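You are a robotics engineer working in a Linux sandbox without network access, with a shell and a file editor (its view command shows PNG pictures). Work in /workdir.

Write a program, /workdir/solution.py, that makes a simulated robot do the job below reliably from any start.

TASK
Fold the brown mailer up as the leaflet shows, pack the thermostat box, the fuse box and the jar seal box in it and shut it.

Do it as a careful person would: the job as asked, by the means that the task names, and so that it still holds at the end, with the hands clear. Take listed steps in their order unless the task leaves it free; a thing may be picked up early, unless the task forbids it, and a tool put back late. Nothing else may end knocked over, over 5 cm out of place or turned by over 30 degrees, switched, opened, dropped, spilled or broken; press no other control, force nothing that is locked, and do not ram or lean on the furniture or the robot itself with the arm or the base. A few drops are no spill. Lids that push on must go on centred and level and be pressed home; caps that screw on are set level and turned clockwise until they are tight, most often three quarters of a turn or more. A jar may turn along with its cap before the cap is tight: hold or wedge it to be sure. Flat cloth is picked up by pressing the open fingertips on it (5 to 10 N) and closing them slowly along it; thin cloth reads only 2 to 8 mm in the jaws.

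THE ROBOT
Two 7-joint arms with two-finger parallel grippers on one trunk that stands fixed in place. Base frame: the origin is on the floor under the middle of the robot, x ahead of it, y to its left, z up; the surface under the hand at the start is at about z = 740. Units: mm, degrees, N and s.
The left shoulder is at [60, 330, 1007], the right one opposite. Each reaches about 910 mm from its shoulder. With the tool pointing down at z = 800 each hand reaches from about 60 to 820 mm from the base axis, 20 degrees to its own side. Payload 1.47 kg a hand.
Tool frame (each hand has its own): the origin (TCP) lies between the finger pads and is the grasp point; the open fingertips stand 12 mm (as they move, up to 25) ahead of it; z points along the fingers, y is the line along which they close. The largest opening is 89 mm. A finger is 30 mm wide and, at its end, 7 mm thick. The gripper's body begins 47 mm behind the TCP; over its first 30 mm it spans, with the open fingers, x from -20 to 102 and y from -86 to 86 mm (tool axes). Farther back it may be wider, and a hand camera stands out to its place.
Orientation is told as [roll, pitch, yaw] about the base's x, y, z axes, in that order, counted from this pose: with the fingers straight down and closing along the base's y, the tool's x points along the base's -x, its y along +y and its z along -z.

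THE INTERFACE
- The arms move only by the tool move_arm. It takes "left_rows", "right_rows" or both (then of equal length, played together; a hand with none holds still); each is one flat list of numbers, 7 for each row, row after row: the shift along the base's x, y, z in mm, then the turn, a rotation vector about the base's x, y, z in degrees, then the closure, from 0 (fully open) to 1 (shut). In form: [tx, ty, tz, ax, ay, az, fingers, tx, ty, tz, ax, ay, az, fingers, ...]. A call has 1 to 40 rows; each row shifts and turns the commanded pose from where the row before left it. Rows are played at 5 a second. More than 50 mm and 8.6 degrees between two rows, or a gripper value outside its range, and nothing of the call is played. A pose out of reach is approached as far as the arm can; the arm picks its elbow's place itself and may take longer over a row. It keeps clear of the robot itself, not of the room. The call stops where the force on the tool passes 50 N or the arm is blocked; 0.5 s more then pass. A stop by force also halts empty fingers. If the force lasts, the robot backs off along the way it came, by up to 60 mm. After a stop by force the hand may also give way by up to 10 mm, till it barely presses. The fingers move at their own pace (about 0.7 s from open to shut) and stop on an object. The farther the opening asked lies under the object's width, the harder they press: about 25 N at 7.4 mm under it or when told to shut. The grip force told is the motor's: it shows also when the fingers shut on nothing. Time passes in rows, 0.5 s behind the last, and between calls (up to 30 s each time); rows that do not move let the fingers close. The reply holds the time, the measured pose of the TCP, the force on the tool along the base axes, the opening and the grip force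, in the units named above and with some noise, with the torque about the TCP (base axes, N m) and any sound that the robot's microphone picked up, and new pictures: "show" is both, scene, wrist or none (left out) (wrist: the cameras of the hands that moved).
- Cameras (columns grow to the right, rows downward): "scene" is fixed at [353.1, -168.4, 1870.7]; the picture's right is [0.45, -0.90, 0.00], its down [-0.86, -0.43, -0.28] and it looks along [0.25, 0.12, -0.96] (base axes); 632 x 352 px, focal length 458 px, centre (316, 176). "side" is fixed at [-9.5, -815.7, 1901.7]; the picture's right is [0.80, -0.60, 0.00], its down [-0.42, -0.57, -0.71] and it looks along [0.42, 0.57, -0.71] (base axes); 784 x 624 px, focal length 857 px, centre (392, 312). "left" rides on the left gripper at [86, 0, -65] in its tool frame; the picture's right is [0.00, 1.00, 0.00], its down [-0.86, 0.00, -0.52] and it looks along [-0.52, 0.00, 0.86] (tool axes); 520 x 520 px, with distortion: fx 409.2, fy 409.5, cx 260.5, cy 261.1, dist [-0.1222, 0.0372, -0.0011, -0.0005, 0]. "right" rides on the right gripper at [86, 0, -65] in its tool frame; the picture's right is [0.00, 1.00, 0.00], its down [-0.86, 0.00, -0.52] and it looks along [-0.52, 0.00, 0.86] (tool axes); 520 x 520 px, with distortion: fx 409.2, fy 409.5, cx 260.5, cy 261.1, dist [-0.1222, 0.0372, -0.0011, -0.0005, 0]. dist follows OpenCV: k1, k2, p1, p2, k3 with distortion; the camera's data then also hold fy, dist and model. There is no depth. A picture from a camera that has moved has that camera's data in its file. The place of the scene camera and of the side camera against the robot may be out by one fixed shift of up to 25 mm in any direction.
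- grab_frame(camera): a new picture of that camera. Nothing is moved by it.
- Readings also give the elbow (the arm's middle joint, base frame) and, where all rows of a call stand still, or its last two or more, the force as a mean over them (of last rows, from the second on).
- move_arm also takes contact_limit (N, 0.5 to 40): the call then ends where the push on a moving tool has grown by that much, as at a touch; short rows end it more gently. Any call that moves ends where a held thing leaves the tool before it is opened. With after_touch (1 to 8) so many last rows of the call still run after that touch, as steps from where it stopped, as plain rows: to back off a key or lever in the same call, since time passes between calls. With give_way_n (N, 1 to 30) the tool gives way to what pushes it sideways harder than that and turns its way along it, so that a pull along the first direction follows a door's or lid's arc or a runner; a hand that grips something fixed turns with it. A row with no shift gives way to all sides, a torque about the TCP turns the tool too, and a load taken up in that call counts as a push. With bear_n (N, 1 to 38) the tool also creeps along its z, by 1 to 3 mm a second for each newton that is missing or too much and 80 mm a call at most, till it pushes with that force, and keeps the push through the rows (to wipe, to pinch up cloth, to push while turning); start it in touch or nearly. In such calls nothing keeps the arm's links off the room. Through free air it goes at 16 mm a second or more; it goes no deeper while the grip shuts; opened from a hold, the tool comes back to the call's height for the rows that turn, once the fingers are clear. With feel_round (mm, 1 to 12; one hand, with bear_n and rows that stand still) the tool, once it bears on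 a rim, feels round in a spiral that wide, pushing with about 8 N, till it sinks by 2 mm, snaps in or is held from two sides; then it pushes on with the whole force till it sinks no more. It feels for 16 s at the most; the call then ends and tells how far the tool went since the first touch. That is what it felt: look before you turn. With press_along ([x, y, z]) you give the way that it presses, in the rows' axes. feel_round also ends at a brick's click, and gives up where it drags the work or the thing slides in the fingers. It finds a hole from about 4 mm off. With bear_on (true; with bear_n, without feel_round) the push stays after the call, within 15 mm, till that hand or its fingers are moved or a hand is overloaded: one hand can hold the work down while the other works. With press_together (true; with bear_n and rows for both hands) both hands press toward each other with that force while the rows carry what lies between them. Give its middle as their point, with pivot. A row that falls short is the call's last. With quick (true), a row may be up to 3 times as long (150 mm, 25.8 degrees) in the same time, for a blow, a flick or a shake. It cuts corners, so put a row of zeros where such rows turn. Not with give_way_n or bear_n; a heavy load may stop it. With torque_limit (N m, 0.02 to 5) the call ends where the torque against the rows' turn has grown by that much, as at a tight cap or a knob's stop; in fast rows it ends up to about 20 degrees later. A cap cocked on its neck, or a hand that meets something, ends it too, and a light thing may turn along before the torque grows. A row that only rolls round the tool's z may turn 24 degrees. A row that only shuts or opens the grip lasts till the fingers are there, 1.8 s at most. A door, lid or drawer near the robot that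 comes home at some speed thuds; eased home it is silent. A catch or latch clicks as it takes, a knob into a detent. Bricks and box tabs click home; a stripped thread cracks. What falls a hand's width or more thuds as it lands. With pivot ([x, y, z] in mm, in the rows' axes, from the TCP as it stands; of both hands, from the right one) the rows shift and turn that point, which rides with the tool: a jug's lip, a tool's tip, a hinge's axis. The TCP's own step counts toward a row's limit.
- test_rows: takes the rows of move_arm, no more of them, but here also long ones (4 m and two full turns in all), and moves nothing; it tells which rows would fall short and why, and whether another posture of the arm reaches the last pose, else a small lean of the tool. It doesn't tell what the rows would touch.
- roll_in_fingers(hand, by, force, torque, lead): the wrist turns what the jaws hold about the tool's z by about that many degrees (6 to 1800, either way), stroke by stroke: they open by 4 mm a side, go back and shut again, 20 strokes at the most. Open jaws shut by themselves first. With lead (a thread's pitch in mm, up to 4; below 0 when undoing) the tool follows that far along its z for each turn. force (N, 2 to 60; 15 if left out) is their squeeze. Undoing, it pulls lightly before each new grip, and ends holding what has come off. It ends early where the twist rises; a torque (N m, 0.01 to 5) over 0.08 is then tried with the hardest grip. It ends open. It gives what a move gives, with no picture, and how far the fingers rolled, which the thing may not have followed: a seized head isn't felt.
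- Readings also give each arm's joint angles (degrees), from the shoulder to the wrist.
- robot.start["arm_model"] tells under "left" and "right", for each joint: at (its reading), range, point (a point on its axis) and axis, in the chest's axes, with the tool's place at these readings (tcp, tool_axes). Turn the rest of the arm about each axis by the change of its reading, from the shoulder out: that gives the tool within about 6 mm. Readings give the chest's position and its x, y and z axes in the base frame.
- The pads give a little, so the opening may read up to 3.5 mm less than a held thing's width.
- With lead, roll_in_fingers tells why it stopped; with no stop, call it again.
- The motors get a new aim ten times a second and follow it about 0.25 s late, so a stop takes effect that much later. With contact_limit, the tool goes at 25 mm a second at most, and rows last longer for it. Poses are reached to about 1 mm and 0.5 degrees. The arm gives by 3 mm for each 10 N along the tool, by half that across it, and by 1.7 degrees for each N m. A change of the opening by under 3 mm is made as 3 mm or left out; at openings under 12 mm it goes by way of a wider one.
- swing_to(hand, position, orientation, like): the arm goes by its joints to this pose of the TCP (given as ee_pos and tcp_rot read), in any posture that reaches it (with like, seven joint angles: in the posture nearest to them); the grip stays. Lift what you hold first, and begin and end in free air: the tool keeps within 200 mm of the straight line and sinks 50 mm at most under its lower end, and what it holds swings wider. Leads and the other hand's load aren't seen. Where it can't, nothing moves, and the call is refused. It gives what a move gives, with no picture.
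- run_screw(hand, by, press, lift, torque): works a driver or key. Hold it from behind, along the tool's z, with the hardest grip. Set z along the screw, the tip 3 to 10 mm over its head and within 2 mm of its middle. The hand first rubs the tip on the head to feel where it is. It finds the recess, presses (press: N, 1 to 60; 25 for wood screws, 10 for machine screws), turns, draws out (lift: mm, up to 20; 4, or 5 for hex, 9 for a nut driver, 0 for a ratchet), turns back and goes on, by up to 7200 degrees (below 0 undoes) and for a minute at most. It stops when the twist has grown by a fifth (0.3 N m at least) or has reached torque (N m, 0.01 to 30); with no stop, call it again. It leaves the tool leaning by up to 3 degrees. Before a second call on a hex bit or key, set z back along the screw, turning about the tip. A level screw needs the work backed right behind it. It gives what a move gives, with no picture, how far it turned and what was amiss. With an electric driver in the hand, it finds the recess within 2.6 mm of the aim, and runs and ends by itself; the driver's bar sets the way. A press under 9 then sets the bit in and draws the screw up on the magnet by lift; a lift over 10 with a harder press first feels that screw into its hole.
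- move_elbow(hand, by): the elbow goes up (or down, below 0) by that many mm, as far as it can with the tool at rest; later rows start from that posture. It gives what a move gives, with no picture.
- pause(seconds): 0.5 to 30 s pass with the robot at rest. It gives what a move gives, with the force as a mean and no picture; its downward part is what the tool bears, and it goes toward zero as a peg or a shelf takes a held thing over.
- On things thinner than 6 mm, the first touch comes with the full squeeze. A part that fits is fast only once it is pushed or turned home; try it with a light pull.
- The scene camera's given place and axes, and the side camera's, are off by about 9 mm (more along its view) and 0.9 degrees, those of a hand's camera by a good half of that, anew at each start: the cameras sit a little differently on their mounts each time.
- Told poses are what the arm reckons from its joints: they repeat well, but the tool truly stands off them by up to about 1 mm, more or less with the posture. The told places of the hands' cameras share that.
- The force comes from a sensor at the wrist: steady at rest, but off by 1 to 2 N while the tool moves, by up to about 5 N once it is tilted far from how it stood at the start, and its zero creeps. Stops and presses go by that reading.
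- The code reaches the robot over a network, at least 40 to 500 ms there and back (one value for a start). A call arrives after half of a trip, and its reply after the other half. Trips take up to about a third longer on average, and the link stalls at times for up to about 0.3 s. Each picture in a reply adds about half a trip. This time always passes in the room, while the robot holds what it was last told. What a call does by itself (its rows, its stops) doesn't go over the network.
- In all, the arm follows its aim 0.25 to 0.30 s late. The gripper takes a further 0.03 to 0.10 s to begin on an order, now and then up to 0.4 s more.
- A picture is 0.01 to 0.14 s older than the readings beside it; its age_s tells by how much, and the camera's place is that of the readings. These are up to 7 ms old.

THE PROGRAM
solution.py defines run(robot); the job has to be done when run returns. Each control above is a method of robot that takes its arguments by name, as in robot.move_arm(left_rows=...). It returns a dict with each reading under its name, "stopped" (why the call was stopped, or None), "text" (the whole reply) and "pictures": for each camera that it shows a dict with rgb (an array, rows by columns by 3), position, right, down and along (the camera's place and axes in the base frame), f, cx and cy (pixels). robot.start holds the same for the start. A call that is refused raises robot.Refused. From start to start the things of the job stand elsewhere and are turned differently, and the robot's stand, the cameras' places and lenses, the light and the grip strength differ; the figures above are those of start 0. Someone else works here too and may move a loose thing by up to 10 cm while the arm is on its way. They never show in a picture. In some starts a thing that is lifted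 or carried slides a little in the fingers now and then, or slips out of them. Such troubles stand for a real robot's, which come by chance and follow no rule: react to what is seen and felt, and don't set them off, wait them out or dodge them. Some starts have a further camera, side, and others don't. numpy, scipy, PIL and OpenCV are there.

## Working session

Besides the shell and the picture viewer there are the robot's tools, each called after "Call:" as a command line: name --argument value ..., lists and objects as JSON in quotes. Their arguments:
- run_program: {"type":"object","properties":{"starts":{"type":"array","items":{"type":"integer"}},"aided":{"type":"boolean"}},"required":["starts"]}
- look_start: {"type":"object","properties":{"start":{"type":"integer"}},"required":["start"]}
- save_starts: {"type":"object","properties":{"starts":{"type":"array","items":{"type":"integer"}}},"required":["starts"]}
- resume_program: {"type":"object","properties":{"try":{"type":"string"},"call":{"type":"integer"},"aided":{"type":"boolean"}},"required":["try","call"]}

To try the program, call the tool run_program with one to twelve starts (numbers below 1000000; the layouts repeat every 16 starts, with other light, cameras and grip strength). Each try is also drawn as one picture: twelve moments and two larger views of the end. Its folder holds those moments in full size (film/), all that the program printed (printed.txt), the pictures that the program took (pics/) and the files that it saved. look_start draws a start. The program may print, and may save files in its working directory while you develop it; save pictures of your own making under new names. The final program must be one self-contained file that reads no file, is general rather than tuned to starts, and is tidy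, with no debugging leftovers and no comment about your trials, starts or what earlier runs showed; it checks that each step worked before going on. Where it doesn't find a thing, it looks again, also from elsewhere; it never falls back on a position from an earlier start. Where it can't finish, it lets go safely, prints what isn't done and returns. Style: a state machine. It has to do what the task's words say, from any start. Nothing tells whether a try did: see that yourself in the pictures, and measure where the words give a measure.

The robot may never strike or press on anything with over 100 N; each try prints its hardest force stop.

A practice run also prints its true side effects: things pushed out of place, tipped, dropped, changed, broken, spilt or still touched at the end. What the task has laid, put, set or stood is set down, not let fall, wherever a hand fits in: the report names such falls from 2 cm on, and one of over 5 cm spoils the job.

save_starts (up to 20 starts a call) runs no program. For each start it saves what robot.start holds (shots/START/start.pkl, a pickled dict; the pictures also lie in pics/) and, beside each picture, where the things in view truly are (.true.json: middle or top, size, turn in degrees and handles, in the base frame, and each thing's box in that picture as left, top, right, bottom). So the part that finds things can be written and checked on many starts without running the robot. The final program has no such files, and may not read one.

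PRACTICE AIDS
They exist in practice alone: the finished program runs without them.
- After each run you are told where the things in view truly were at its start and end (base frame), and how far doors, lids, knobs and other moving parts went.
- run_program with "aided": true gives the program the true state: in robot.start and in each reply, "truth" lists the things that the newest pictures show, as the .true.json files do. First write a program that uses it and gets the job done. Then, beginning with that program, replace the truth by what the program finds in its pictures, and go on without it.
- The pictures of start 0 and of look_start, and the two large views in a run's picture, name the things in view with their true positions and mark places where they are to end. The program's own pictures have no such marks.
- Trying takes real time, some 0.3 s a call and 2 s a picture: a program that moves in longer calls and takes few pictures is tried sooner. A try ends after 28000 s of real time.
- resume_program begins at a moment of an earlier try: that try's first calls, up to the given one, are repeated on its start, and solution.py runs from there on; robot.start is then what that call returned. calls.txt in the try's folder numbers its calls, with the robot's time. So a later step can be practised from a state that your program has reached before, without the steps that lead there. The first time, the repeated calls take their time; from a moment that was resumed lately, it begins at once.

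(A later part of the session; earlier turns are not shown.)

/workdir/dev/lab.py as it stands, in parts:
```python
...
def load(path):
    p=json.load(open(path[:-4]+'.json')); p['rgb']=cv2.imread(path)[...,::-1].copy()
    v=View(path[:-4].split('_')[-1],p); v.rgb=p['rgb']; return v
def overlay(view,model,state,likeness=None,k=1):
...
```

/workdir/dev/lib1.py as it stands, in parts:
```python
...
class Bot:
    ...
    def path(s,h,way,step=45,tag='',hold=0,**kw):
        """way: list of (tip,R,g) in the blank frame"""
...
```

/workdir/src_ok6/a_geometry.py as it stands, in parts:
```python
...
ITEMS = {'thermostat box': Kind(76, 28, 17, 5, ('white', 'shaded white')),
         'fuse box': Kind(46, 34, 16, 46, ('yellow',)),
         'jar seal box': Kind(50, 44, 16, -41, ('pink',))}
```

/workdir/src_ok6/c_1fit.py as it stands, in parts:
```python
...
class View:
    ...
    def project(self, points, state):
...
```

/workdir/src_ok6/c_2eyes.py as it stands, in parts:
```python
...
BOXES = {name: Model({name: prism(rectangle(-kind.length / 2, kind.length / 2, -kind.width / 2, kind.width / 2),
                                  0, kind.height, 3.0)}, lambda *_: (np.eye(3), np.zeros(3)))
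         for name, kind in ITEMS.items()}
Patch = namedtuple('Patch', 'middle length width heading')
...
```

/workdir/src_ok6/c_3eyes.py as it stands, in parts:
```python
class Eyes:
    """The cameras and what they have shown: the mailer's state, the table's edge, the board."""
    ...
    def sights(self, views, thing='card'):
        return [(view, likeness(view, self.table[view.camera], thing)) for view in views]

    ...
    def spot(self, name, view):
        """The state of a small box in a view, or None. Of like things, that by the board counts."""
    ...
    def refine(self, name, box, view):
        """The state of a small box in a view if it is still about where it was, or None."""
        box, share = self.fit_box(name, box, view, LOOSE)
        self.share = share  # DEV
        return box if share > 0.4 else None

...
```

```bash
cd /workdir && cat src/c_1fit.py src/c_2eyes.py
```

```text
# ---------------------------------------------------------------------------------- pictures

class View:
    """One picture. Its colours are kept as warmth (red over blue), greenness and brightness."""

    def __init__(self, camera, picture):
        self.camera = camera
        self.position = np.array(picture['position'], float)
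        self.axes = np.array([picture['right'], picture['down'], picture['along']], float).T
        self.focal = vec(picture['f'], picture.get('fy', picture['f']))
        self.centre = vec(picture['cx'], picture['cy']) - 0.5
        self.dist = np.array(picture.get('dist', np.zeros(5)), float)
        rgb = cv2.GaussianBlur(np.asarray(picture['rgb'], np.float32), (0, 0), 0.7)
        red, green, blue = np.log(rgb + 8).transpose(2, 0, 1)
        self.colour = np.dstack([red - blue, green - (red + blue) / 2, green])
        self.dark = np.maximum(red, green) < np.log(44)
        self.hidden = np.zeros(self.dark.shape, np.uint8)

    def mounted(self, state):
        """The camera's place and axes with the correction that the state holds for it."""
        fix = np.array([state.get((self.camera, i), 0.0) for i in range(6)])
        return (self.position + self.axes @ fix[:3],
                self.axes @ Rotation.from_rotvec(np.radians(fix[3:])).as_matrix())

    def project(self, points, state):
        position, axes = self.mounted(state)
        seen = (points - position) @ axes
        flat = np.clip(seen[..., :2] / np.maximum(seen[..., 2:], 10.0), -2, 2)
        x, y = flat[..., 0], flat[..., 1]
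        k1, k2, p1, p2, k3 = self.dist
        r2 = x * x + y * y
        scale = 1 + r2 * (k1 + r2 * (k2 + r2 * k3))
        return self.centre + self.focal * np.stack(
            [x * scale + 2 * p1 * x * y + p2 * (r2 + 2 * x * x),
             y * scale + 2 * p2 * x * y + p1 * (r2 + 2 * y * y)], -1)

    def shows(self, pixels, margin=0.0):
        return ((pixels >= margin) & (pixels <= vec(*self.dark.shape[::-1]) - 1 - margin)).all(-1)

    def cover(self, solids, state):
        """The mask of the pixels that convex solids cover."""
        mask = np.zeros(self.dark.shape, np.uint8)
        for points in solids:
            hull = cv2.convexHull(np.round(16 * self.project(points, state)).astype(np.int32))
            cv2.fillConvexPoly(mask, hull, 1, shift=4)
        return mask

    def hide(self, solids, state):
        """Mark what lies behind solids as not seen."""
        ahead = [points for points in solids if np.min((points - self.position) @ self.axes[:, 2]) > 15]
        self.hidden |= cv2.dilate(self.cover(ahead, state), np.ones((7, 7), np.uint8))


def sample(image, pixels):
    return ndimage.map_coordinates(image, [pixels[..., 1], pixels[..., 0]], float, order=1, mode='nearest')


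class Plan:
    """A grid of points on a level plane, to look at a picture from straight above."""

    def __init__(self, low, high, z, pitch):
        self.low, self.z, self.pitch = np.asarray(low, float)[:2], z, pitch
        y, x = np.mgrid[low[1]:high[1]:pitch, low[0]:high[0]:pitch]
        self.points = np.dstack([x, y, np.full_like(x, z, float)])

    def spread(self, view, image, state):
        """An image of the view on the grid, and where the view shows the grid."""
        pixels = view.project(self.points, state).astype(np.float32)
        seen = view.shows(pixels) & (cv2.remap(view.hidden, pixels, None, cv2.INTER_NEAREST) == 0)
        return cv2.remap(image, pixels, None, cv2.INTER_LINEAR), seen

    def place(self, cell):
        return vec(*(self.low + self.pitch * np.asarray(cell, float)), self.z)


def prism(outline, low, high, pitch):
    """Points along the lower and the upper rim of a convex outline, and the rim's way at each."""
    corners = np.array(outline, float)
    rim = [(a + k * (b - a), unit(b - a)) for a, b in zip(corners, np.roll(corners, -1, 0))
           for k in np.linspace(0.02, 0.98, 2 + int(np.linalg.norm(b - a) / pitch))]
    return (np.array([(*point, z) for z in (low, high) for point, _ in rim]),
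            np.array([(*way, 0) for _ in range(2) for _, way in rim]))


def frame_of(state):
    return Frame(state['x'], state['y'], state['z'], state['heading'])


class Model:
    """A thing made of convex solids whose places follow from a state, a dict of numbers."""

    def __init__(self, prisms, pose_of):
        self.prisms, self.pose_of = prisms, pose_of

    def placed(self, state):
        """The rim points of each solid in the base frame, and the rims' ways."""
        frame = frame_of(state)
        solids, ways = [], []
        for name, (points, way) in self.prisms.items():
            axes, shift = self.pose_of(name, state)
            solids.append(frame.to_base(points @ axes.T + shift))
            ways.append(way @ (frame.axes @ axes).T)
        return solids, np.vstack(ways)


def silhouette(view, solids, ways, state):
    """Which rim points lie on the outline in a view, their pixels and the outward normals."""
    points = np.vstack(solids)
    pixels = view.project(points, state)
    normals = (view.project(points + ways, state) - pixels) @ [[0, 1], [-1, 0]]
    normals /= np.linalg.norm(normals, axis=1, keepdims=True) + 1e-9
    mask = view.cover(solids, state)
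    normals[sample(mask, pixels + 2 * normals) > 0.5] *= -1
    outer = np.max([sample(mask, pixels + k * normals) for k in (1.5, 3.5, 6)], axis=0) < 0.5
    chosen = np.flatnonzero(outer & view.shows(pixels, 8) & (sample(mask, pixels - 2 * normals) > 0.5))
    return chosen, pixels[chosen], normals[chosen]


def find_edges(view, likeness, pixels, normals, reach):
    """How far along each normal the likeness falls from 1 to 0, whether it does, and if in sight."""
    offsets = np.arange(-reach - 3, reach + 4)
    line = pixels[:, None] + offsets[:, None] * normals[:, None]
    like = sample(likeness, line)
    fall = (like[:, :-4] + like[:, 1:-3] - like[:, 3:-1] - like[:, 4:]) / 2
    hidden = ndimage.maximum_filter1d(sample(view.hidden, line) > 0.3, 7, axis=1)[:, 2:-2]
    merit = np.where(hidden, 0, fall) * np.exp(-0.5 * (offsets[2:-2] / reach) ** 2)
    best, rows = 1 + np.argmax(merit[:, 1:-1], axis=1), np.arange(len(pixels))
    before, peak, after = (fall[rows, best + k] for k in (-1, 0, 1))
    between = np.clip(0.5 * (after - before) / np.maximum(2 * peak - before - after, 1e-3), -0.5, 0.5)
    return offsets[2 + best] + between, (peak > 0.35) & ~hidden[rows, best], ~hidden[:, reach + 1]


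def agreement(model, state, sights):
    """The share of a model's outline in sight that has an edge within about 2 mm."""
    solids, ways = model.placed(state)
    matched = in_sight = 0
    for view, likeness in sights:
        chosen, pixels, normals = silhouette(view, solids, ways, state)
        offset, found, clear = find_edges(view, likeness, pixels, normals, 6)
        scale = view.focal[0] / np.linalg.norm(np.vstack(solids)[chosen] - view.position, axis=1)
        matched += np.sum(found & clear & (np.abs(offset) < np.maximum(2 * scale, 1.8)))
        in_sight += np.sum(clear)
    return matched / max(in_sight, 30)


def fit(model, state, spreads, sights, reaches=(16, 12, 8, 5, 4, 3)):
    """Move a model's outline onto the edges that sights, pairs of a view and a likeness, show.

    spreads tells for each free number of the state how far off it may be. Returns the new state
    and its agreement with the sights.
    """
    keys, prior, state = list(spreads), state, {**dict.fromkeys(spreads, 0.0), **state}
    spread = np.array([spreads[key] for key in keys], float)
    for reach in reaches:
        solids, ways = model.placed(state)
        nudged = [{**state, key: state[key] + 0.05} for key in keys]
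        moved = [np.vstack(model.placed(other)[0]) for other in nudged]
        slopes = [np.diag(1 / spread)]
        misses = [np.array([prior.get(key, 0.0) - state[key] for key in keys]) / spread]
        for view, likeness in sights:
            chosen, pixels, normals = silhouette(view, solids, ways, state)
            offset, found, _ = find_edges(view, likeness, pixels, normals, reach)
            weight = found / np.sqrt(1 + (4 * offset / reach) ** 2) / 2.0
            slopes.append(np.stack([((view.project(points[chosen], other) - pixels) * normals).sum(1)
                                    for points, other in zip(moved, nudged)], 1) / 0.05 * weight[:, None])
            misses.append(offset * weight)
        step = np.linalg.lstsq(np.vstack(slopes), np.concatenate(misses), rcond=None)[0]
        state.update({key: state[key] + change for key, change in zip(keys, step)})
    return state, agreement(model, state, sights)


# ---------------------------------------------------------------------------------- seeing

MAILER = Model({name: prism(panel.outline, 0, CARD, 9.0) for name, panel in PANELS.items()}, panel_pose)
BOXES = {name: Model({name: prism(rectangle(-kind.length / 2, kind.length / 2, -kind.width / 2, kind.width / 2),
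                                  0, kind.height, 3.0)}, lambda *_: (np.eye(3), np.zeros(3)))
         for name, kind in ITEMS.items()}
Patch = namedtuple('Patch', 'middle length width heading')
LOOSE = {'x': 10.0, 'y': 10.0, 'heading': 5.0}
BENCH = (250, -480), (1100, 750)
BOARD_TOP = 10.0
CAMERA_AT, CAMERA_AIM = vec(86, 0, -65), unit((-0.44, 0, 0.90))

# Warmth, greenness and brightness as they differ from the table's: where a likeness begins and is full.
SHADES = {
    'card': [(0, 0.0, 0.42), (0, 0.95, 0.75), (1, -0.2, -0.1), (1, 0.3, 0.2)],
    'board': [(1, 0.06, 0.18), (0, 0.3, 0.15)],
    'yellow': [(0, 0.3, 0.85), (1, 0.12, 0.24)],
    'pink': [(1, 0.0, -0.22)],
    'white': [(0, 0.25, 0.15), (1, 0.14, 0.07), (1, -0.14, -0.07), (2, -0.05, 0.27)],
    'shaded white': [(0, 0.25, 0.15), (1, 0.22, 0.08), (1, -0.14, -0.07)],
}


def likeness(view, table, thing):
    """How like a thing's colour each pixel is, given the table's warmth and greenness."""
    grey = (np.abs(view.colour[..., :2] - table) < (0.1, 0.05)).all(-1) & ~view.dark & (view.hidden == 0)
    colour = view.colour - vec(*table, np.median(view.colour[grey, 2]) if grey.any() else 0.0)
    ramps = [np.clip((colour[..., i] - zero) / (one - zero), 0, 1) for i, zero, one in SHADES[thing]]
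    return (np.prod(ramps, axis=0) * ~view.dark).astype(np.float32)


def table_colour(views, state):
    """The warmth and greenness of the table round the mailer."""
    plan = Plan((state['x'] - 100, state['y'] - 320), (state['x'] + 300, state['y'] + 320), TABLE, 6.0)
    colours = []
    for view in views:
        colour, seen = plan.spread(view, view.colour, state)
        colours.append(colour[seen & (colour[..., 2] > np.log(60)), :2])
    colours = np.vstack(colours)
    if len(colours) < 100:
        raise StepFailed(f'the {views[0].camera} camera does not show the table')
    return np.median(colours[colours[:, 0] < np.percentile(colours[:, 0], 10) + 0.2], axis=0)


def search(sights, state, headings):
    """The mailer's place that suits the pictures best, by sliding its outline over the table."""
    plan, half, best = Plan(*BENCH, TABLE, 4.0), 80, (-np.inf, state)
    votes = [np.prod(plan.spread(view, 2 * like - 1, state), axis=0) for view, like in sights]
    for heading in headings:
        solids, _ = MAILER.placed({**state, 'heading': heading})
        score = 0.0
        for (view, _), vote in zip(sights, votes):
            eye = view.mounted(state)[0]
            shadow = np.zeros((2 * half + 1,) * 2, np.float32)
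            for points in solids:
                cast = eye + (points - eye) * (eye[2] - TABLE) / np.maximum(eye[2] - points[:, 2:], 30)
                cells = (cast[:, :2] - (state['x'], state['y'])) / plan.pitch + half
                cv2.fillConvexPoly(shadow, cv2.convexHull(np.round(cells).astype(np.int32)), 1)
            score = score + cv2.filter2D(vote, -1, shadow, borderType=cv2.BORDER_CONSTANT)
        row, column = np.unravel_index(np.argmax(score), score.shape)
        if score[row, column] > best[0]:
            x, y, _ = plan.place((column, row))
            best = score[row, column], {**state, 'x': x, 'y': y, 'heading': heading}
    return best[1]


def likeliest(sights, state, choices):
    """The state with that choice of folds at which the mailer covers most card and least else."""
    votes = [(2 * like - 1) * (view.hidden == 0) for view, like in sights]

    def change(folds):
        return sum(abs(angle - state.get(name, 0.0)) for name, angle in folds.items())

    def score(folds):
        solids, _ = MAILER.placed({**state, **folds})
        covered = sum(vote[view.cover(solids, state) > 0].sum() for (view, _), vote in zip(sights, votes))
        return covered - change(folds)

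    return {**state, **max(choices, key=score)}


def settle(sights, state, unsure):
    """Fit the mailer's place and its creased folds to the sights, trying the unsure folds first."""
    def spreads():
        return {**LOOSE, **{name: 2.0 for name in PANELS if name in state}}

    for _ in range(2 if unsure else 0):
        for choices in unsure:
            state = likeliest(sights, state, choices)
        state, _ = fit(MAILER, state, spreads(), sights, (16, 12, 8))
    return fit(MAILER, state, spreads(), sights)


def patches(view, like, state, z):
    """The rectangles round the patches of a likeness, taken to lie on a level."""
    plan = Plan(*BENCH, z, 1.5)
    on_plan, seen = plan.spread(view, like, state)
    mask = cv2.morphologyEx(((on_plan > 0.55) & seen).view(np.uint8), cv2.MORPH_CLOSE, np.ones((3, 3)))
    for contour in cv2.findContours(mask, cv2.RETR_EXTERNAL, cv2.CHAIN_APPROX_SIMPLE)[0]:
        middle, size, angle = cv2.minAreaRect(contour)
        if min(size) > 6:
            yield Patch(plan.place(middle), plan.pitch * (max(size) + 1), plan.pitch * (min(size) + 1),
                        angle + 90 * (size[1] > size[0]))


def distance_to(patch, points):
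    """How far points lie outside a patch, seen from above."""
    local = Frame(*patch.middle, patch.heading).from_base(points)[:, :2]
    return np.linalg.norm(np.maximum(np.abs(local) - (patch.length / 2, patch.width / 2), 0), axis=1)


def table_edge(views, state):
    """Where the table ends toward the robot: the first fall of brightness, in most views."""
    plan = Plan((state['x'] - 300, state['y'] - 220), (state['x'] - 30, state['y'] + 260), TABLE, 1.0)
    found = []
    for view in views:
        card = cv2.dilate(view.cover(MAILER.placed(state)[0], state), np.ones((9, 9), np.uint8))
        bright, seen = plan.spread(view, np.where(card, np.nan, view.colour[..., 2]), state)
        bright = np.ma.array(bright, mask=~seen | np.isnan(bright))
        rise = bright[:, 4:] - bright[:, :-4]
        profile = np.ma.median(rise, axis=0).filled(0) * (rise.count(axis=0) > 40)
        peaks = np.flatnonzero((profile > 0.12) & (profile == ndimage.maximum_filter1d(profile, 9)))
        found += [plan.low[0] + 2 + peak for peak in peaks[-1:]]
    if len(found) < 3:
        raise StepFailed("the table's edge was not seen")
    return float(np.median(found))


def looking_at(target, axes, distance):
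    """The pose from which the hand's camera sees a point, clear of the fingers."""
    tcp = target - axes @ (distance * CAMERA_AIM + CAMERA_AT)
    return Pose(tcp + tip_ahead(FULL_GAP) * axes[:, 2], axes, FULL_GAP)
```

```bash
cd /workdir && ls runs/091_start105/pics | tail -32 | head -24 | tr '\n' ' '; cat dev/lab.py | head -40; grep -n "ITEMS\s*=" -A6 src/a_geometry.py
```

```text
554_left.json 554_left.png 564_scene.json 564_scene.png 565_left.json 565_left.png 570_scene.json 570_scene.png 571_left.json 571_left.png 572_right.json 572_right.png 574_scene.json 574_scene.png 575_left.json 575_left.png 583_scene.json 583_scene.png 586_scene.json 586_scene.png 589_scene.json 589_scene.png 590_left.json 590_left.png """offline loader: exec the sources, helpers to draw"""
import glob,json,pickle,numpy as np,cv2
G={}
for f in ['a_geometry','b_hands']+[p.split('/')[-1][:-3] for p in sorted(glob.glob('/workdir/src/c_*.py'))]:
    exec(compile(open(f'/workdir/src/{f}.py').read(),f,'exec'),G)
globals().update({k:v for k,v in G.items() if not k.startswith('__')})
np.set_printoptions(precision=1,suppress=True,linewidth=200)
def shot(st):
    s=pickle.load(open(f'/workdir/shots/{st}/start.pkl','rb')); T={}
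    for f in glob.glob(f'/workdir/shots/{st}/pics/*.true.json'):
        for t in json.load(open(f))['things']: T[t['name']]=t
    return s,T
def load(path):
    p=json.load(open(path[:-4]+'.json')); p['rgb']=cv2.imread(path)[...,::-1].copy()
    v=View(path[:-4].split('_')[-1],p); v.rgb=p['rgb']; return v
def overlay(view,model,state,likeness=None,k=1):
    im=cv2.resize(view.rgb[...,::-1].copy(),None,fx=k,fy=k,interpolation=cv2.INTER_CUBIC)
    solids,ways=model.placed(state); ch,px,n=silhouette(view,solids,ways,state)
    if likeness is not None: off,found,clear=find_edges(view,likeness,px,n,3)
    for i,p in enumerate(px):
        c=(255,0,0) if likeness is None else (0,255,0) if found[i] and abs(off[i])<2.5 else (0,0,255) if clear[i] else (255,255,0)
        cv2.circle(im,tuple(np.round(((p+.5)*k-.5)*16).astype(int)),20,c,-1,cv2.LINE_AA,4)
    return im
134:ITEMS = {'thermostat box': Kind(76, 28, 17, 5, ('white', 'shaded white')),
135-         'fuse box': Kind(46, 34, 16, 46, ('yellow',)),
136-         'jar seal box': Kind(50, 44, 16, -41, ('pink',))}
```

```bash
cd /workdir && cat > /tmp/c105.py <<'E'
import sys; sys.path.insert(0,'/workdir/dev')
from lab import *
d=glob.glob('/workdir/runs/091_start105*')[0]; log=pickle.load(open(d+'/log.pkl','rb')); vs={}
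files=sorted(f for f in glob.glob(d+'/pics/*.png') if not f.split('/')[-1].startswith('000'))
eyes=Eyes(None); ims=[]
for e in log:
    if e[0]=='view': vs[e[1]]=(files[e[1]-1],e[3])
    if e[0]=='state': eyes.edge=e[5]; eyes.board=e[6] and Patch(*e[6])
    if e[0] in('spot','refine'):
        _,name,i,state,t,eyes.table=e
        if name[0]!='t': continue
        v=load(vs[i][0]); v.hidden=np.unpackbits(vs[i][1])[:v.dark.size].reshape(v.dark.shape)
        eyes.state=state; b=eyes.spot(name,v) if e[0]=='spot' else eyes.refine(name,state,v)
        print(e[0],i,vs[i][0][-14:],round(eyes.share,2),b and np.round([b['x'],b['y'],b['z'],b['heading']],1),t and (t['centre'],t['yaw']))
        if b and i>=107 and i<=108:
            c=v.project(np.array([b['x'],b['y'],b['z']+8]),b).astype(int); r=90
            for sh in ITEMS[name].shades:
                like=eyes.sights([v],sh)[0][1]
                im=overlay(v,BOXES[name],b,like,k=2); L=cv2.cvtColor(cv2.resize((like*255).astype(np.uint8),None,fx=2,fy=2),cv2.COLOR_GRAY2BGR)
                cr=lambda a: cv2.getRectSubPix(a,(4*r,4*r),(float(2*c[0]),float(2*c[1])))
                if sh=='white': ims.append(cr(im))
                ims.append(cr(L))
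cv2.imwrite('/tmp/o.png',np.vstack([np.hstack(ims[:3]),np.hstack(ims[3:6])]))
E
python3 /tmp/c105.py
```

```text
spot 90 /406_right.png 1.0 [731.6  10.6 750.2 167.3] ([732.0, 11.0, 758.0], -13.0)
spot 94 /425_right.png 1.0 [731.6  10.8 750.2 167.4] ([732.0, 11.0, 758.0], -13.0)
spot 98 /444_right.png 0.99 [731.7  10.4 750.2 167.4] ([732.0, 11.0, 758.0], -13.0)
refine 99 /450_right.png 1.0 [732.    9.7 750.2 167.2] ([732.0, 11.0, 758.0], -13.0)
spot 100 /462_right.png 0.94 [ 695.2 -162.4  750.1  167.1] ([695.0, -160.0, 758.0], -13.0)
refine 101 /465_right.png 1.0 [ 695.2 -162.2  750.1  167.2] ([695.0, -160.0, 758.0], -13.0)
spot 107 /488_right.png 0.46 [ 552.1 -113.7  739.9    2.8] ([552.0, -111.0, 748.0], 3.0)
refine 108 /491_right.png 0.58 [ 552.9 -112.5  739.9    2.5] ([552.0, -111.0, 748.0], 3.0)
```

View /tmp/o.png

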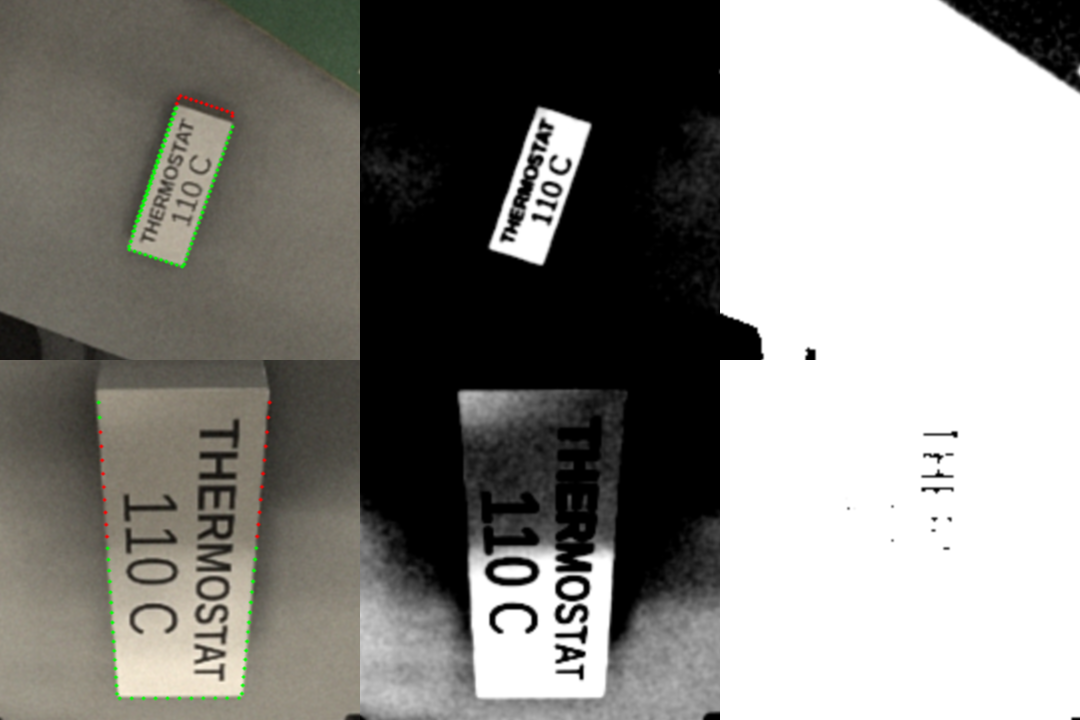

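```bash
cd /workdir && cat src/a_geometry.py src/b_hands.py
```

```text
"""Fold a FEFCO 0427 mailer, pack three small boxes into it and shut it.

Places are given in the mailer's frame unless told otherwise: u runs from the front wall to the
back wall, v to the left and w up from the table, with the origin under the middle of the bottom.
Units are mm, degrees and N.
"""
import itertools
import re
from collections import Counter, namedtuple

import cv2
import numpy as np
from scipy import ndimage, optimize
from scipy.spatial.transform import Rotation


class StepFailed(Exception):
    """A step of the job did not work."""


# ---------------------------------------------------------------------------------- geometry

U, V, W = np.eye(3)
FINGERS_DOWN = np.diag([-1.0, 1.0, -1.0])
LEFT, RIGHT = 1, -1
TABLE = 740.0


def vec(*parts):
    return np.array(parts, float)


def unit(a):
    return np.asarray(a, float) / np.linalg.norm(a)


def cos_sin(angle):
    return np.cos(np.radians(angle)), np.sin(np.radians(angle))


def wrap(angle, period=360.0):
    return (angle + period / 2) % period - period / 2


def azimuth(a):
    return np.degrees(np.arctan2(a[1], a[0]))


def turn(axis, angle):
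    return Rotation.from_rotvec(unit(axis) * np.radians(angle)).as_matrix()


def upright(yaw, toward=0.0, lean=0.0):
    """Tool axes for fingers that point down, the gripper's body leaning toward an azimuth."""
    c, s = cos_sin(toward)
    return turn((-s, c, 0), lean) @ turn(W, yaw) @ FINGERS_DOWN


class Frame:
    """An upright frame that stands on the table."""

    def __init__(self, x, y, z, heading):
        self.origin = vec(x, y, z)
        self.heading = wrap(heading)
        self.axes = turn(W, heading)

    def to_base(self, points):
        return np.asarray(points, float) @ self.axes.T + self.origin

    def from_base(self, points):
        return (np.asarray(points, float) - self.origin) @ self.axes


# ---------------------------------------------------------------------------------- the blank

CARD = 2.8
Panel = namedtuple('Panel', 'parent hinge outward outline')


def rectangle(u0, u1, v0, v1):
    return [(u0, v0), (u1, v0), (u1, v1), (u0, v1)]


def blank_panels():
    """The panels of the flat blank. Each folds upward about a line across its outward way."""
    ear = [(52, 90), (52, 133), (55, 136), (88, 136), (103, 111), (103.5, 90)]
    wing = [(108.5, 83), (110, 92), (116, 103), (124, 112), (134, 121), (145, 128), (154, 132.5),
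            (174, 132.5), (178, 131), (192.5, 92), (194.5, 83)]
    inner = [(-46, 158), (-43.5, 215), (43.5, 215), (46, 158)]
    tuck = [(202.5, -78.3), (237, -78.3), (250, -73), (255, -60), (255, 60), (250, 73),
            (237, 78.3), (202.5, 78.3)]
    panels = {
        'bottom': Panel(None, None, None, rectangle(-49, 49, -93, 93)),
        'front': Panel('bottom', (-49, 0), -U, rectangle(-107.7, -49, -90, 90)),
        'back': Panel('bottom', (49, 0), U, rectangle(49, 107.5, -90, 90)),
        'lid': Panel('back', (107.5, 0), U, rectangle(107.5, 202.5, -83, 83)),
        'tuck': Panel('lid', (202.5, 0), U, tuck),
    }
    for s in (LEFT, RIGHT):
        def side_panel(parent, hinge, outline, way=1):
            return Panel(parent, (0, s * hinge), s * V, [(way * u, s * v) for u, v in outline])
        panels['front ear', s] = side_panel('front', 90, ear, -1)
        panels['back ear', s] = side_panel('back', 90, ear)
        panels['outer', s] = side_panel('bottom', 93, rectangle(-51, 51, 93, 151.3))
        panels['top', s] = side_panel(('outer', s), 151.3, rectangle(-46, 46, 151.3, 158))
        panels['inner', s] = side_panel(('top', s), 158, inner)
        panels['wing', s] = side_panel('lid', 81, wing)
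    return panels


PANELS = blank_panels()


def panel_pose(name, folds):
    """The turn and the shift that take a panel from the flat blank to its folded place."""
    panel = PANELS[name]
    if panel.parent is None:
        return np.eye(3), np.zeros(3)
    axes, shift = panel_pose(panel.parent, folds)
    hinge = vec(*panel.hinge, CARD / 2)
    fold = turn(np.cross(panel.outward, W), folds.get(name, 0.0))
    return axes @ fold, shift + axes @ (hinge - fold @ hinge)


def panel_point(name, folds, u, v, above=0.0):
    """Where a point of the flat blank lies once it is folded; above is from the card's middle."""
    axes, shift = panel_pose(name, folds)
    return axes @ vec(u, v, CARD / 2 + above) + shift


# ---------------------------------------------------------------------------------- the contents

Kind = namedtuple('Kind', 'length width height slot shades')
ITEMS = {'thermostat box': Kind(76, 28, 17, 5, ('white', 'shaded white')),
         'fuse box': Kind(46, 34, 16, 46, ('yellow',)),
         'jar seal box': Kind(50, 44, 16, -41, ('pink',))}


# ---------------------------------------------------------------------------------- the hands

FULL_GAP = 88.7
FINGER_END = 6.5
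SWING_HEIGHT = 275.0
Pose = namedtuple('Pose', 'tip axes gap')
Pose.__doc__ = """The middle between the fingertips, the tool's axes and the opening."""


def tip_ahead(gap):
    """How far the fingertips stand ahead of the TCP at an opening."""
    return np.sqrt(55.0 ** 2 - (gap / 2 - 8.6) ** 2) - 30.0


def gripper_blocks(gap):
    """The ranges along the tool's axes of blocks that hold body, camera, fingers and their links."""
    half, tip = gap / 2, tip_ahead(gap)
    blocks = [((-58, 38), (-56, 56), (-150, -45)), ((0, 112), (-22, 22), (-110, -60))]
    for s in (LEFT, RIGHT):
        blocks += [((-17, 17), (s * (half - 2), s * (half + 15)), (tip - 48, tip + 2)),
                   ((-20, 20), (s * (half + 5), s * (half + 46)), (tip - 85, tip - 38))]
    return np.sort(blocks, axis=2)


def meets(pose, points):
    """Whether the gripper at a pose would touch any of the points."""
    local = (points - pose.tip) @ pose.axes + vec(0, 0, tip_ahead(pose.gap))
    return any(((local > block[:, 0] - 3) & (local < block[:, 1] + 3)).all(1).any()
               for block in gripper_blocks(pose.gap))


def pad_on(point, axes, gap, push, depth=0.0):
    """The pose with the pad that faces along push on the point, that deep behind its tip."""
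    facing = axes[:, 1] * np.sign(axes[:, 1] @ push)
    return Pose(point + facing * gap / 2 + axes[:, 2] * depth, axes, gap)


def back_on(point, axes, push, depth=0.0):
    """The pose of the shut fingers with the back of one on the point, that deep behind its tip."""
    facing = axes[:, 1] * np.sign(axes[:, 1] @ push)
    return Pose(point - facing * FINGER_END + axes[:, 2] * depth, axes, 0.0)


def shifted(pose, by):
    return pose._replace(tip=pose.tip + by)


def turned(pose, axis, angle, about=(0.0, 0.0, 0.0)):
    spin = turn(axis, angle)
    return Pose(spin @ (pose.tip - about) + about, spin @ pose.axes, pose.gap)


def drawn_back(pose, by):
    return shifted(pose, -by * pose.axes[:, 2])


class Linkage:
    """An arm's joints, as the robot's own model tells them."""

    def __init__(self, start, name):
        self.model = {key: np.array(value, float) for key, value in start['arm_model'][name].items()}
        self.chest = np.array(start['chest axes'], float).T, np.array(start['chest position'], float)

    def tool(self, joints):
        """The TCP and the tool's axes in the base frame at these joint angles."""
        model, (axes, shift) = self.model, self.chest
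        for point, axis, change in zip(model['point'], model['axis'], joints - model['at']):
            spin = turn(axis, change)
            axes, shift = axes @ spin, shift + axes @ (point - spin @ point)
        return axes @ model['tcp'] + shift, axes @ model['tool_axes'].T

    def natural(self, tcp, axes, bearing):
        """Joint angles for a pose, with the elbow up and the wrist bent its usual way."""
        def misfit(joints):
            place, its_axes = self.tool(joints)
            return np.r_[place - tcp, 200 * (its_axes - axes).ravel(), 0.2 * (joints[:3] - (bearing, 15, 0))]

        low, high = self.model['range'].T.copy()
        low[5] = 0.0
        fits = [optimize.least_squares(misfit, [bearing, 15, 0, 110, 0, 60, roll], bounds=(low, high), max_nfev=40)
                for roll in (-120, 0, 120)]
        return min(fits, key=lambda fit: fit.cost).x


class Rig:
    """The robot, its latest reply and the frame in which poses are told."""

    def __init__(self, robot):
        self.robot = robot
        self.reply = robot.start
        self.frame = Frame(0, 0, TABLE, 0)
        self.left = Hand(self, 'left', LEFT)
        self.right = Hand(self, 'right', RIGHT)
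        self.clicked = False
        self.sounds = []  # DEV

    def play(self, rows, **options):
        """Play rows for one hand or both. Returns why they ended early, or None, and in which row."""
        count = len(next(iter(rows.values())))
        for first in range(0, count, 40):
            flat = {hand.name + '_rows': [float(x) for row in its[first:first + 40] for x in row]
                    for hand, its in rows.items()}
            self.reply = self.robot.move_arm(**flat, **options)
            text = self.reply['text']
            self.clicked |= bool(re.search(r'^heard.*click', text, re.MULTILINE))
            self.sounds += [line for line in text.split('\n') if line.startswith('heard')]  # DEV
            ended = self.reply['stopped'] or ('out of reach' if 'out of reach' in text else None)
            if ended:
                for hand in rows:
                    hand.take_measured_pose()
                row = re.search(r'row (\d+)', ended)
                return ended, first + (int(row.group(1)) if row else 1)
        return None, count


class Hand:
    """One arm. It keeps the commanded pose, from which the rows of the next move start."""

    def __init__(self, rig, name, side):
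        self.rig, self.name, self.side = rig, name, side
        self.shoulder = vec(60, side * 330, 1007)
        self.linkage = Linkage(rig.robot.start, name)
        self.take_measured_pose()
        self.gap = self.opening if self.opening > 4 else 0.0
        self.zero = np.zeros(3)
        self.holds = 0

    def reading(self, what):
        return np.array(self.rig.reply[f'{self.name}_{what}'], float)

    def measured_axes(self):
        return Rotation.from_euler('xyz', self.reading('tcp_rot'), True).as_matrix() @ FINGERS_DOWN

    def take_measured_pose(self):
        self.tcp, self.axes = self.reading('ee_pos'), self.measured_axes()

    def in_frame(self, tcp, axes):
        frame = self.rig.frame
        tip = frame.from_base(tcp + tip_ahead(self.gap) * axes[:, 2])
        return Pose(tip, frame.axes.T @ axes, self.gap)

    @property
    def pose(self):
        return self.in_frame(self.tcp, self.axes)

    @property
    def measured(self):
        return self.in_frame(self.reading('ee_pos'), self.measured_axes())

    @property
    def opening(self):
        return float(min(self.reading('finger_gap'), FULL_GAP))

    @property
    def force(self):
        """The force on the tool, counted from the last call of tare."""
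        return (self.reading('wrist_force') - self.zero) @ self.rig.frame.axes

    def solids(self):
        """Convex solids in the base frame that hold the arm and its gripper."""
        tcp, axes = self.reading('ee_pos'), self.measured_axes()
        solids = [tcp + np.array(list(itertools.product(*block))) @ axes.T for block in gripper_blocks(self.opening)]
        ball = np.array([unit(way) for way in itertools.product((-1, 0, 1), repeat=3) if any(way)])
        joints = [self.shoulder, self.reading('elbow'), tcp - 250 * axes[:, 2], tcp - 150 * axes[:, 2]]
        for a, b, radius in zip(joints, joints[1:], (65, 82, 56)):
            solids += [centre + radius * ball for centre in np.linspace(a, b, 7)]
        return solids

    def tare(self):
        self.wait(0.4)
        self.zero = self.reading('wrist_force')

    def rows(self, poses, step, hold=0, spin_step=8.0):
        """Rows that lead through the poses, and how many of them each pose took."""
        frame, rows, taken = self.rig.frame, [], []
        for pose in poses:
            axes = frame.axes @ pose.axes
            tcp = frame.to_base(pose.tip) - tip_ahead(pose.gap) * axes[:, 2]
            shift = tcp - self.tcp
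            spin = Rotation.from_matrix(axes @ self.axes.T).as_rotvec(degrees=True)
            n = int(np.ceil(max(np.linalg.norm(shift) / step, np.linalg.norm(spin) / spin_step,
                                abs(pose.gap - self.gap) / 22.0, 1) - 1e-6))
            for gap in np.linspace(self.gap, pose.gap, n + 1)[1:]:
                rows.append([*shift / n, *spin / n, np.clip(1 - gap / FULL_GAP, 0, 1)])
            taken.append(n)
            self.tcp, self.axes, self.gap = tcp, axes, pose.gap
        rows += [[0] * 6 + [np.clip(1 - self.gap / FULL_GAP, 0, 1)]] * hold
        return rows, taken

    def try_move(self, *poses, step=45.0, hold=0, **options):
        """Go through the poses. Returns why the move ended early, or None.

        The robot also stops when a flap that only brushed the jaws leaves them: that is no reason.
        """
        for _ in range(4):
            rows, taken = self.rows(poses, step, hold)
            ended, played = self.rig.play({self: rows}, **options)
            if self.holds or 'left the tool' not in (ended or ''):
                break
            poses = poses[min(np.searchsorted(np.cumsum(taken), played), len(poses) - 1):]
        return ended

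    def move(self, *poses, **options):
        ended = self.try_move(*poses, **options)
        if ended:
            raise StepFailed(f'the {self.name} hand stopped: {ended}')

    def shift(self, by, **options):
        self.move(shifted(self.pose, by), **options)

    def lift_off(self, by):
        """Leave a pressed place."""
        self.shift(by, hold=1)
        self.take_measured_pose()

    def wait(self, seconds, **options):
        self.move(hold=int(np.ceil(seconds * 5)), **options)

    def set_gap(self, gap):
        self.move(self.pose._replace(gap=gap), hold=2)

    def touch(self, way, force=3.0, step=1.5):
        """Feel along a way. Returns whether something was met."""
        ended = self.try_move(shifted(self.pose, way), step=step, contact_limit=force)
        if ended == 'out of reach':
            raise StepFailed(f'the {self.name} hand cannot reach')
        return ended is not None

    def bear(self, way, force, *poses, **options):
        """Press along a way with a force, while going through the poses if there are any."""
        way = self.rig.frame.axes @ unit(way)
        self.move(*poses, bear_n=force, press_along=[float(x) for x in way], **options)
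        give = force * (0.15 + 0.15 * (way @ self.axes[:, 2]) ** 2)
        self.tcp = self.tcp + way * (way @ (self.reading('ee_pos') - self.tcp) + give)

    def lean_and_roll(self, pose):
        """A pose's lean as a rotation vector, and its roll from where the wrist has its stop."""
        frame = self.rig.frame
        back = -pose.axes[:, 2]
        across = np.cross(W, back)
        lean = across / max(np.linalg.norm(across), 1e-9) * np.arccos(np.clip(back[2], -1, 1))
        level = Rotation.from_rotvec(-lean).as_matrix() @ pose.axes
        wrist = pose.tip + 250 * back - frame.from_base(self.shoulder)
        return lean, azimuth(wrist) + (azimuth(-level[:, 0]) - azimuth(wrist)) % 360

    def way_to(self, goal, height):
        """Poses that lead to the goal over the given height, the wrist rolling the way it can."""
        start = self.pose
        a = vec(*start.tip[:2], max(height, start.tip[2]))
        b = vec(*goal.tip[:2], max(height, goal.tip[2]))
        (lean_a, roll_a), (lean_b, roll_b) = self.lean_and_roll(start), self.lean_and_roll(goal)
        last_joint = self.side * self.reading('joint angles')[6]
        if abs(last_joint) > 140:
            by_joint = self.bearing(start) + 180 + last_joint
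            roll_a = by_joint + wrap(roll_a - by_joint)
        roll_b += 360 * np.round((self.bearing(start) - self.bearing(goal)
                                  + wrap(self.bearing(goal) - self.bearing(start))) / 360)
        count = int(np.ceil(max(np.linalg.norm(b - a) / 38, 1,
                                (abs(roll_b - roll_a) + np.degrees(np.linalg.norm(lean_b - lean_a))) / 7.8)))
        poses = [start._replace(tip=a)]
        for k in np.linspace(0, 1, count + 1)[1:]:
            lean = Rotation.from_rotvec(lean_a + k * (lean_b - lean_a)).as_matrix()
            poses.append(Pose(a + k * (b - a), lean @ upright(roll_a + k * (roll_b - roll_a)),
                              start.gap + k * (goal.gap - start.gap)))
        return poses + [goal]

    def bearing(self, pose):
        """The azimuth of the wrist as seen from the shoulder."""
        return azimuth(pose.tip - 250 * pose.axes[:, 2] - self.rig.frame.from_base(self.shoulder))

    def travel(self, goal, height=0.0):
        """Go to a pose in free air, and make up for what is left between it and the hand."""
        self.move(*self.way_to(goal, height), hold=2)
        self.take_measured_pose()
        if np.linalg.norm(self.pose.tip - goal.tip) > 1.0:
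            self.move(goal, hold=1)

    def wander(self, goal, height):
        """Go toward a pose that need not be met, as far as the arm reaches."""
        if np.linalg.norm(self.pose.tip - goal.tip) < 10 and np.allclose(self.pose.axes, goal.axes, atol=0.1):
            return
        ended = self.try_move(*self.way_to(goal, height), hold=2)
        if ended not in (None, 'out of reach'):
            raise StepFailed(f'the {self.name} hand stopped: {ended}')
        self.take_measured_pose()

    def unwind(self):
        """Undo a wound-up shoulder or a flipped wrist by a swing. Returns whether there was need."""
        joints, robot = self.reading('joint angles'), self.rig.robot
        if abs(joints[0] - self.bearing(self.pose) - self.rig.frame.heading) < 60 > abs(joints[2]) and joints[5] > 0:
            return False
        u, v, w = self.pose.tip
        if np.hypot(u, v) < 260 and w < SWING_HEIGHT:
            self.try_move(shifted(self.pose, vec(-20, self.side * 130, SWING_HEIGHT - w)), hold=1)
            self.take_measured_pose()
        like = self.linkage.natural(self.tcp, self.axes, wrap(self.bearing(self.pose) + self.rig.frame.heading))
        try:
            self.rig.reply = robot.swing_to(hand=self.name, position=self.reading('ee_pos').tolist(),
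                                            orientation=self.reading('tcp_rot').tolist(), like=like.tolist())
        except robot.Refused as refusal:
            print(f'the {self.name} arm keeps its posture: {refusal}')
        self.take_measured_pose()
        return True

    def visit(self, goal, height):
        """Wander to a pose well off the mailer, and leave it in the arm's natural posture."""
        if self.reading('joint angles')[5] < 0:
            self.unwind()
        self.wander(goal, height)
        if self.unwind():
            self.wander(goal, height)

    def reaches(self, poses):
        """Whether the arm could go through the poses."""
        state = self.tcp, self.axes, self.gap
        rows, _ = self.rows(poses[:-2][::int(np.ceil(len(poses) / 18))] + poses[-2:], 400.0, spin_step=90.0)
        self.tcp, self.axes, self.gap = state
        reply = self.rig.robot.test_rows(**{self.name + '_rows': [float(x) for row in rows for x in row]})
        return 'every row is in reach' in reply['text']
```

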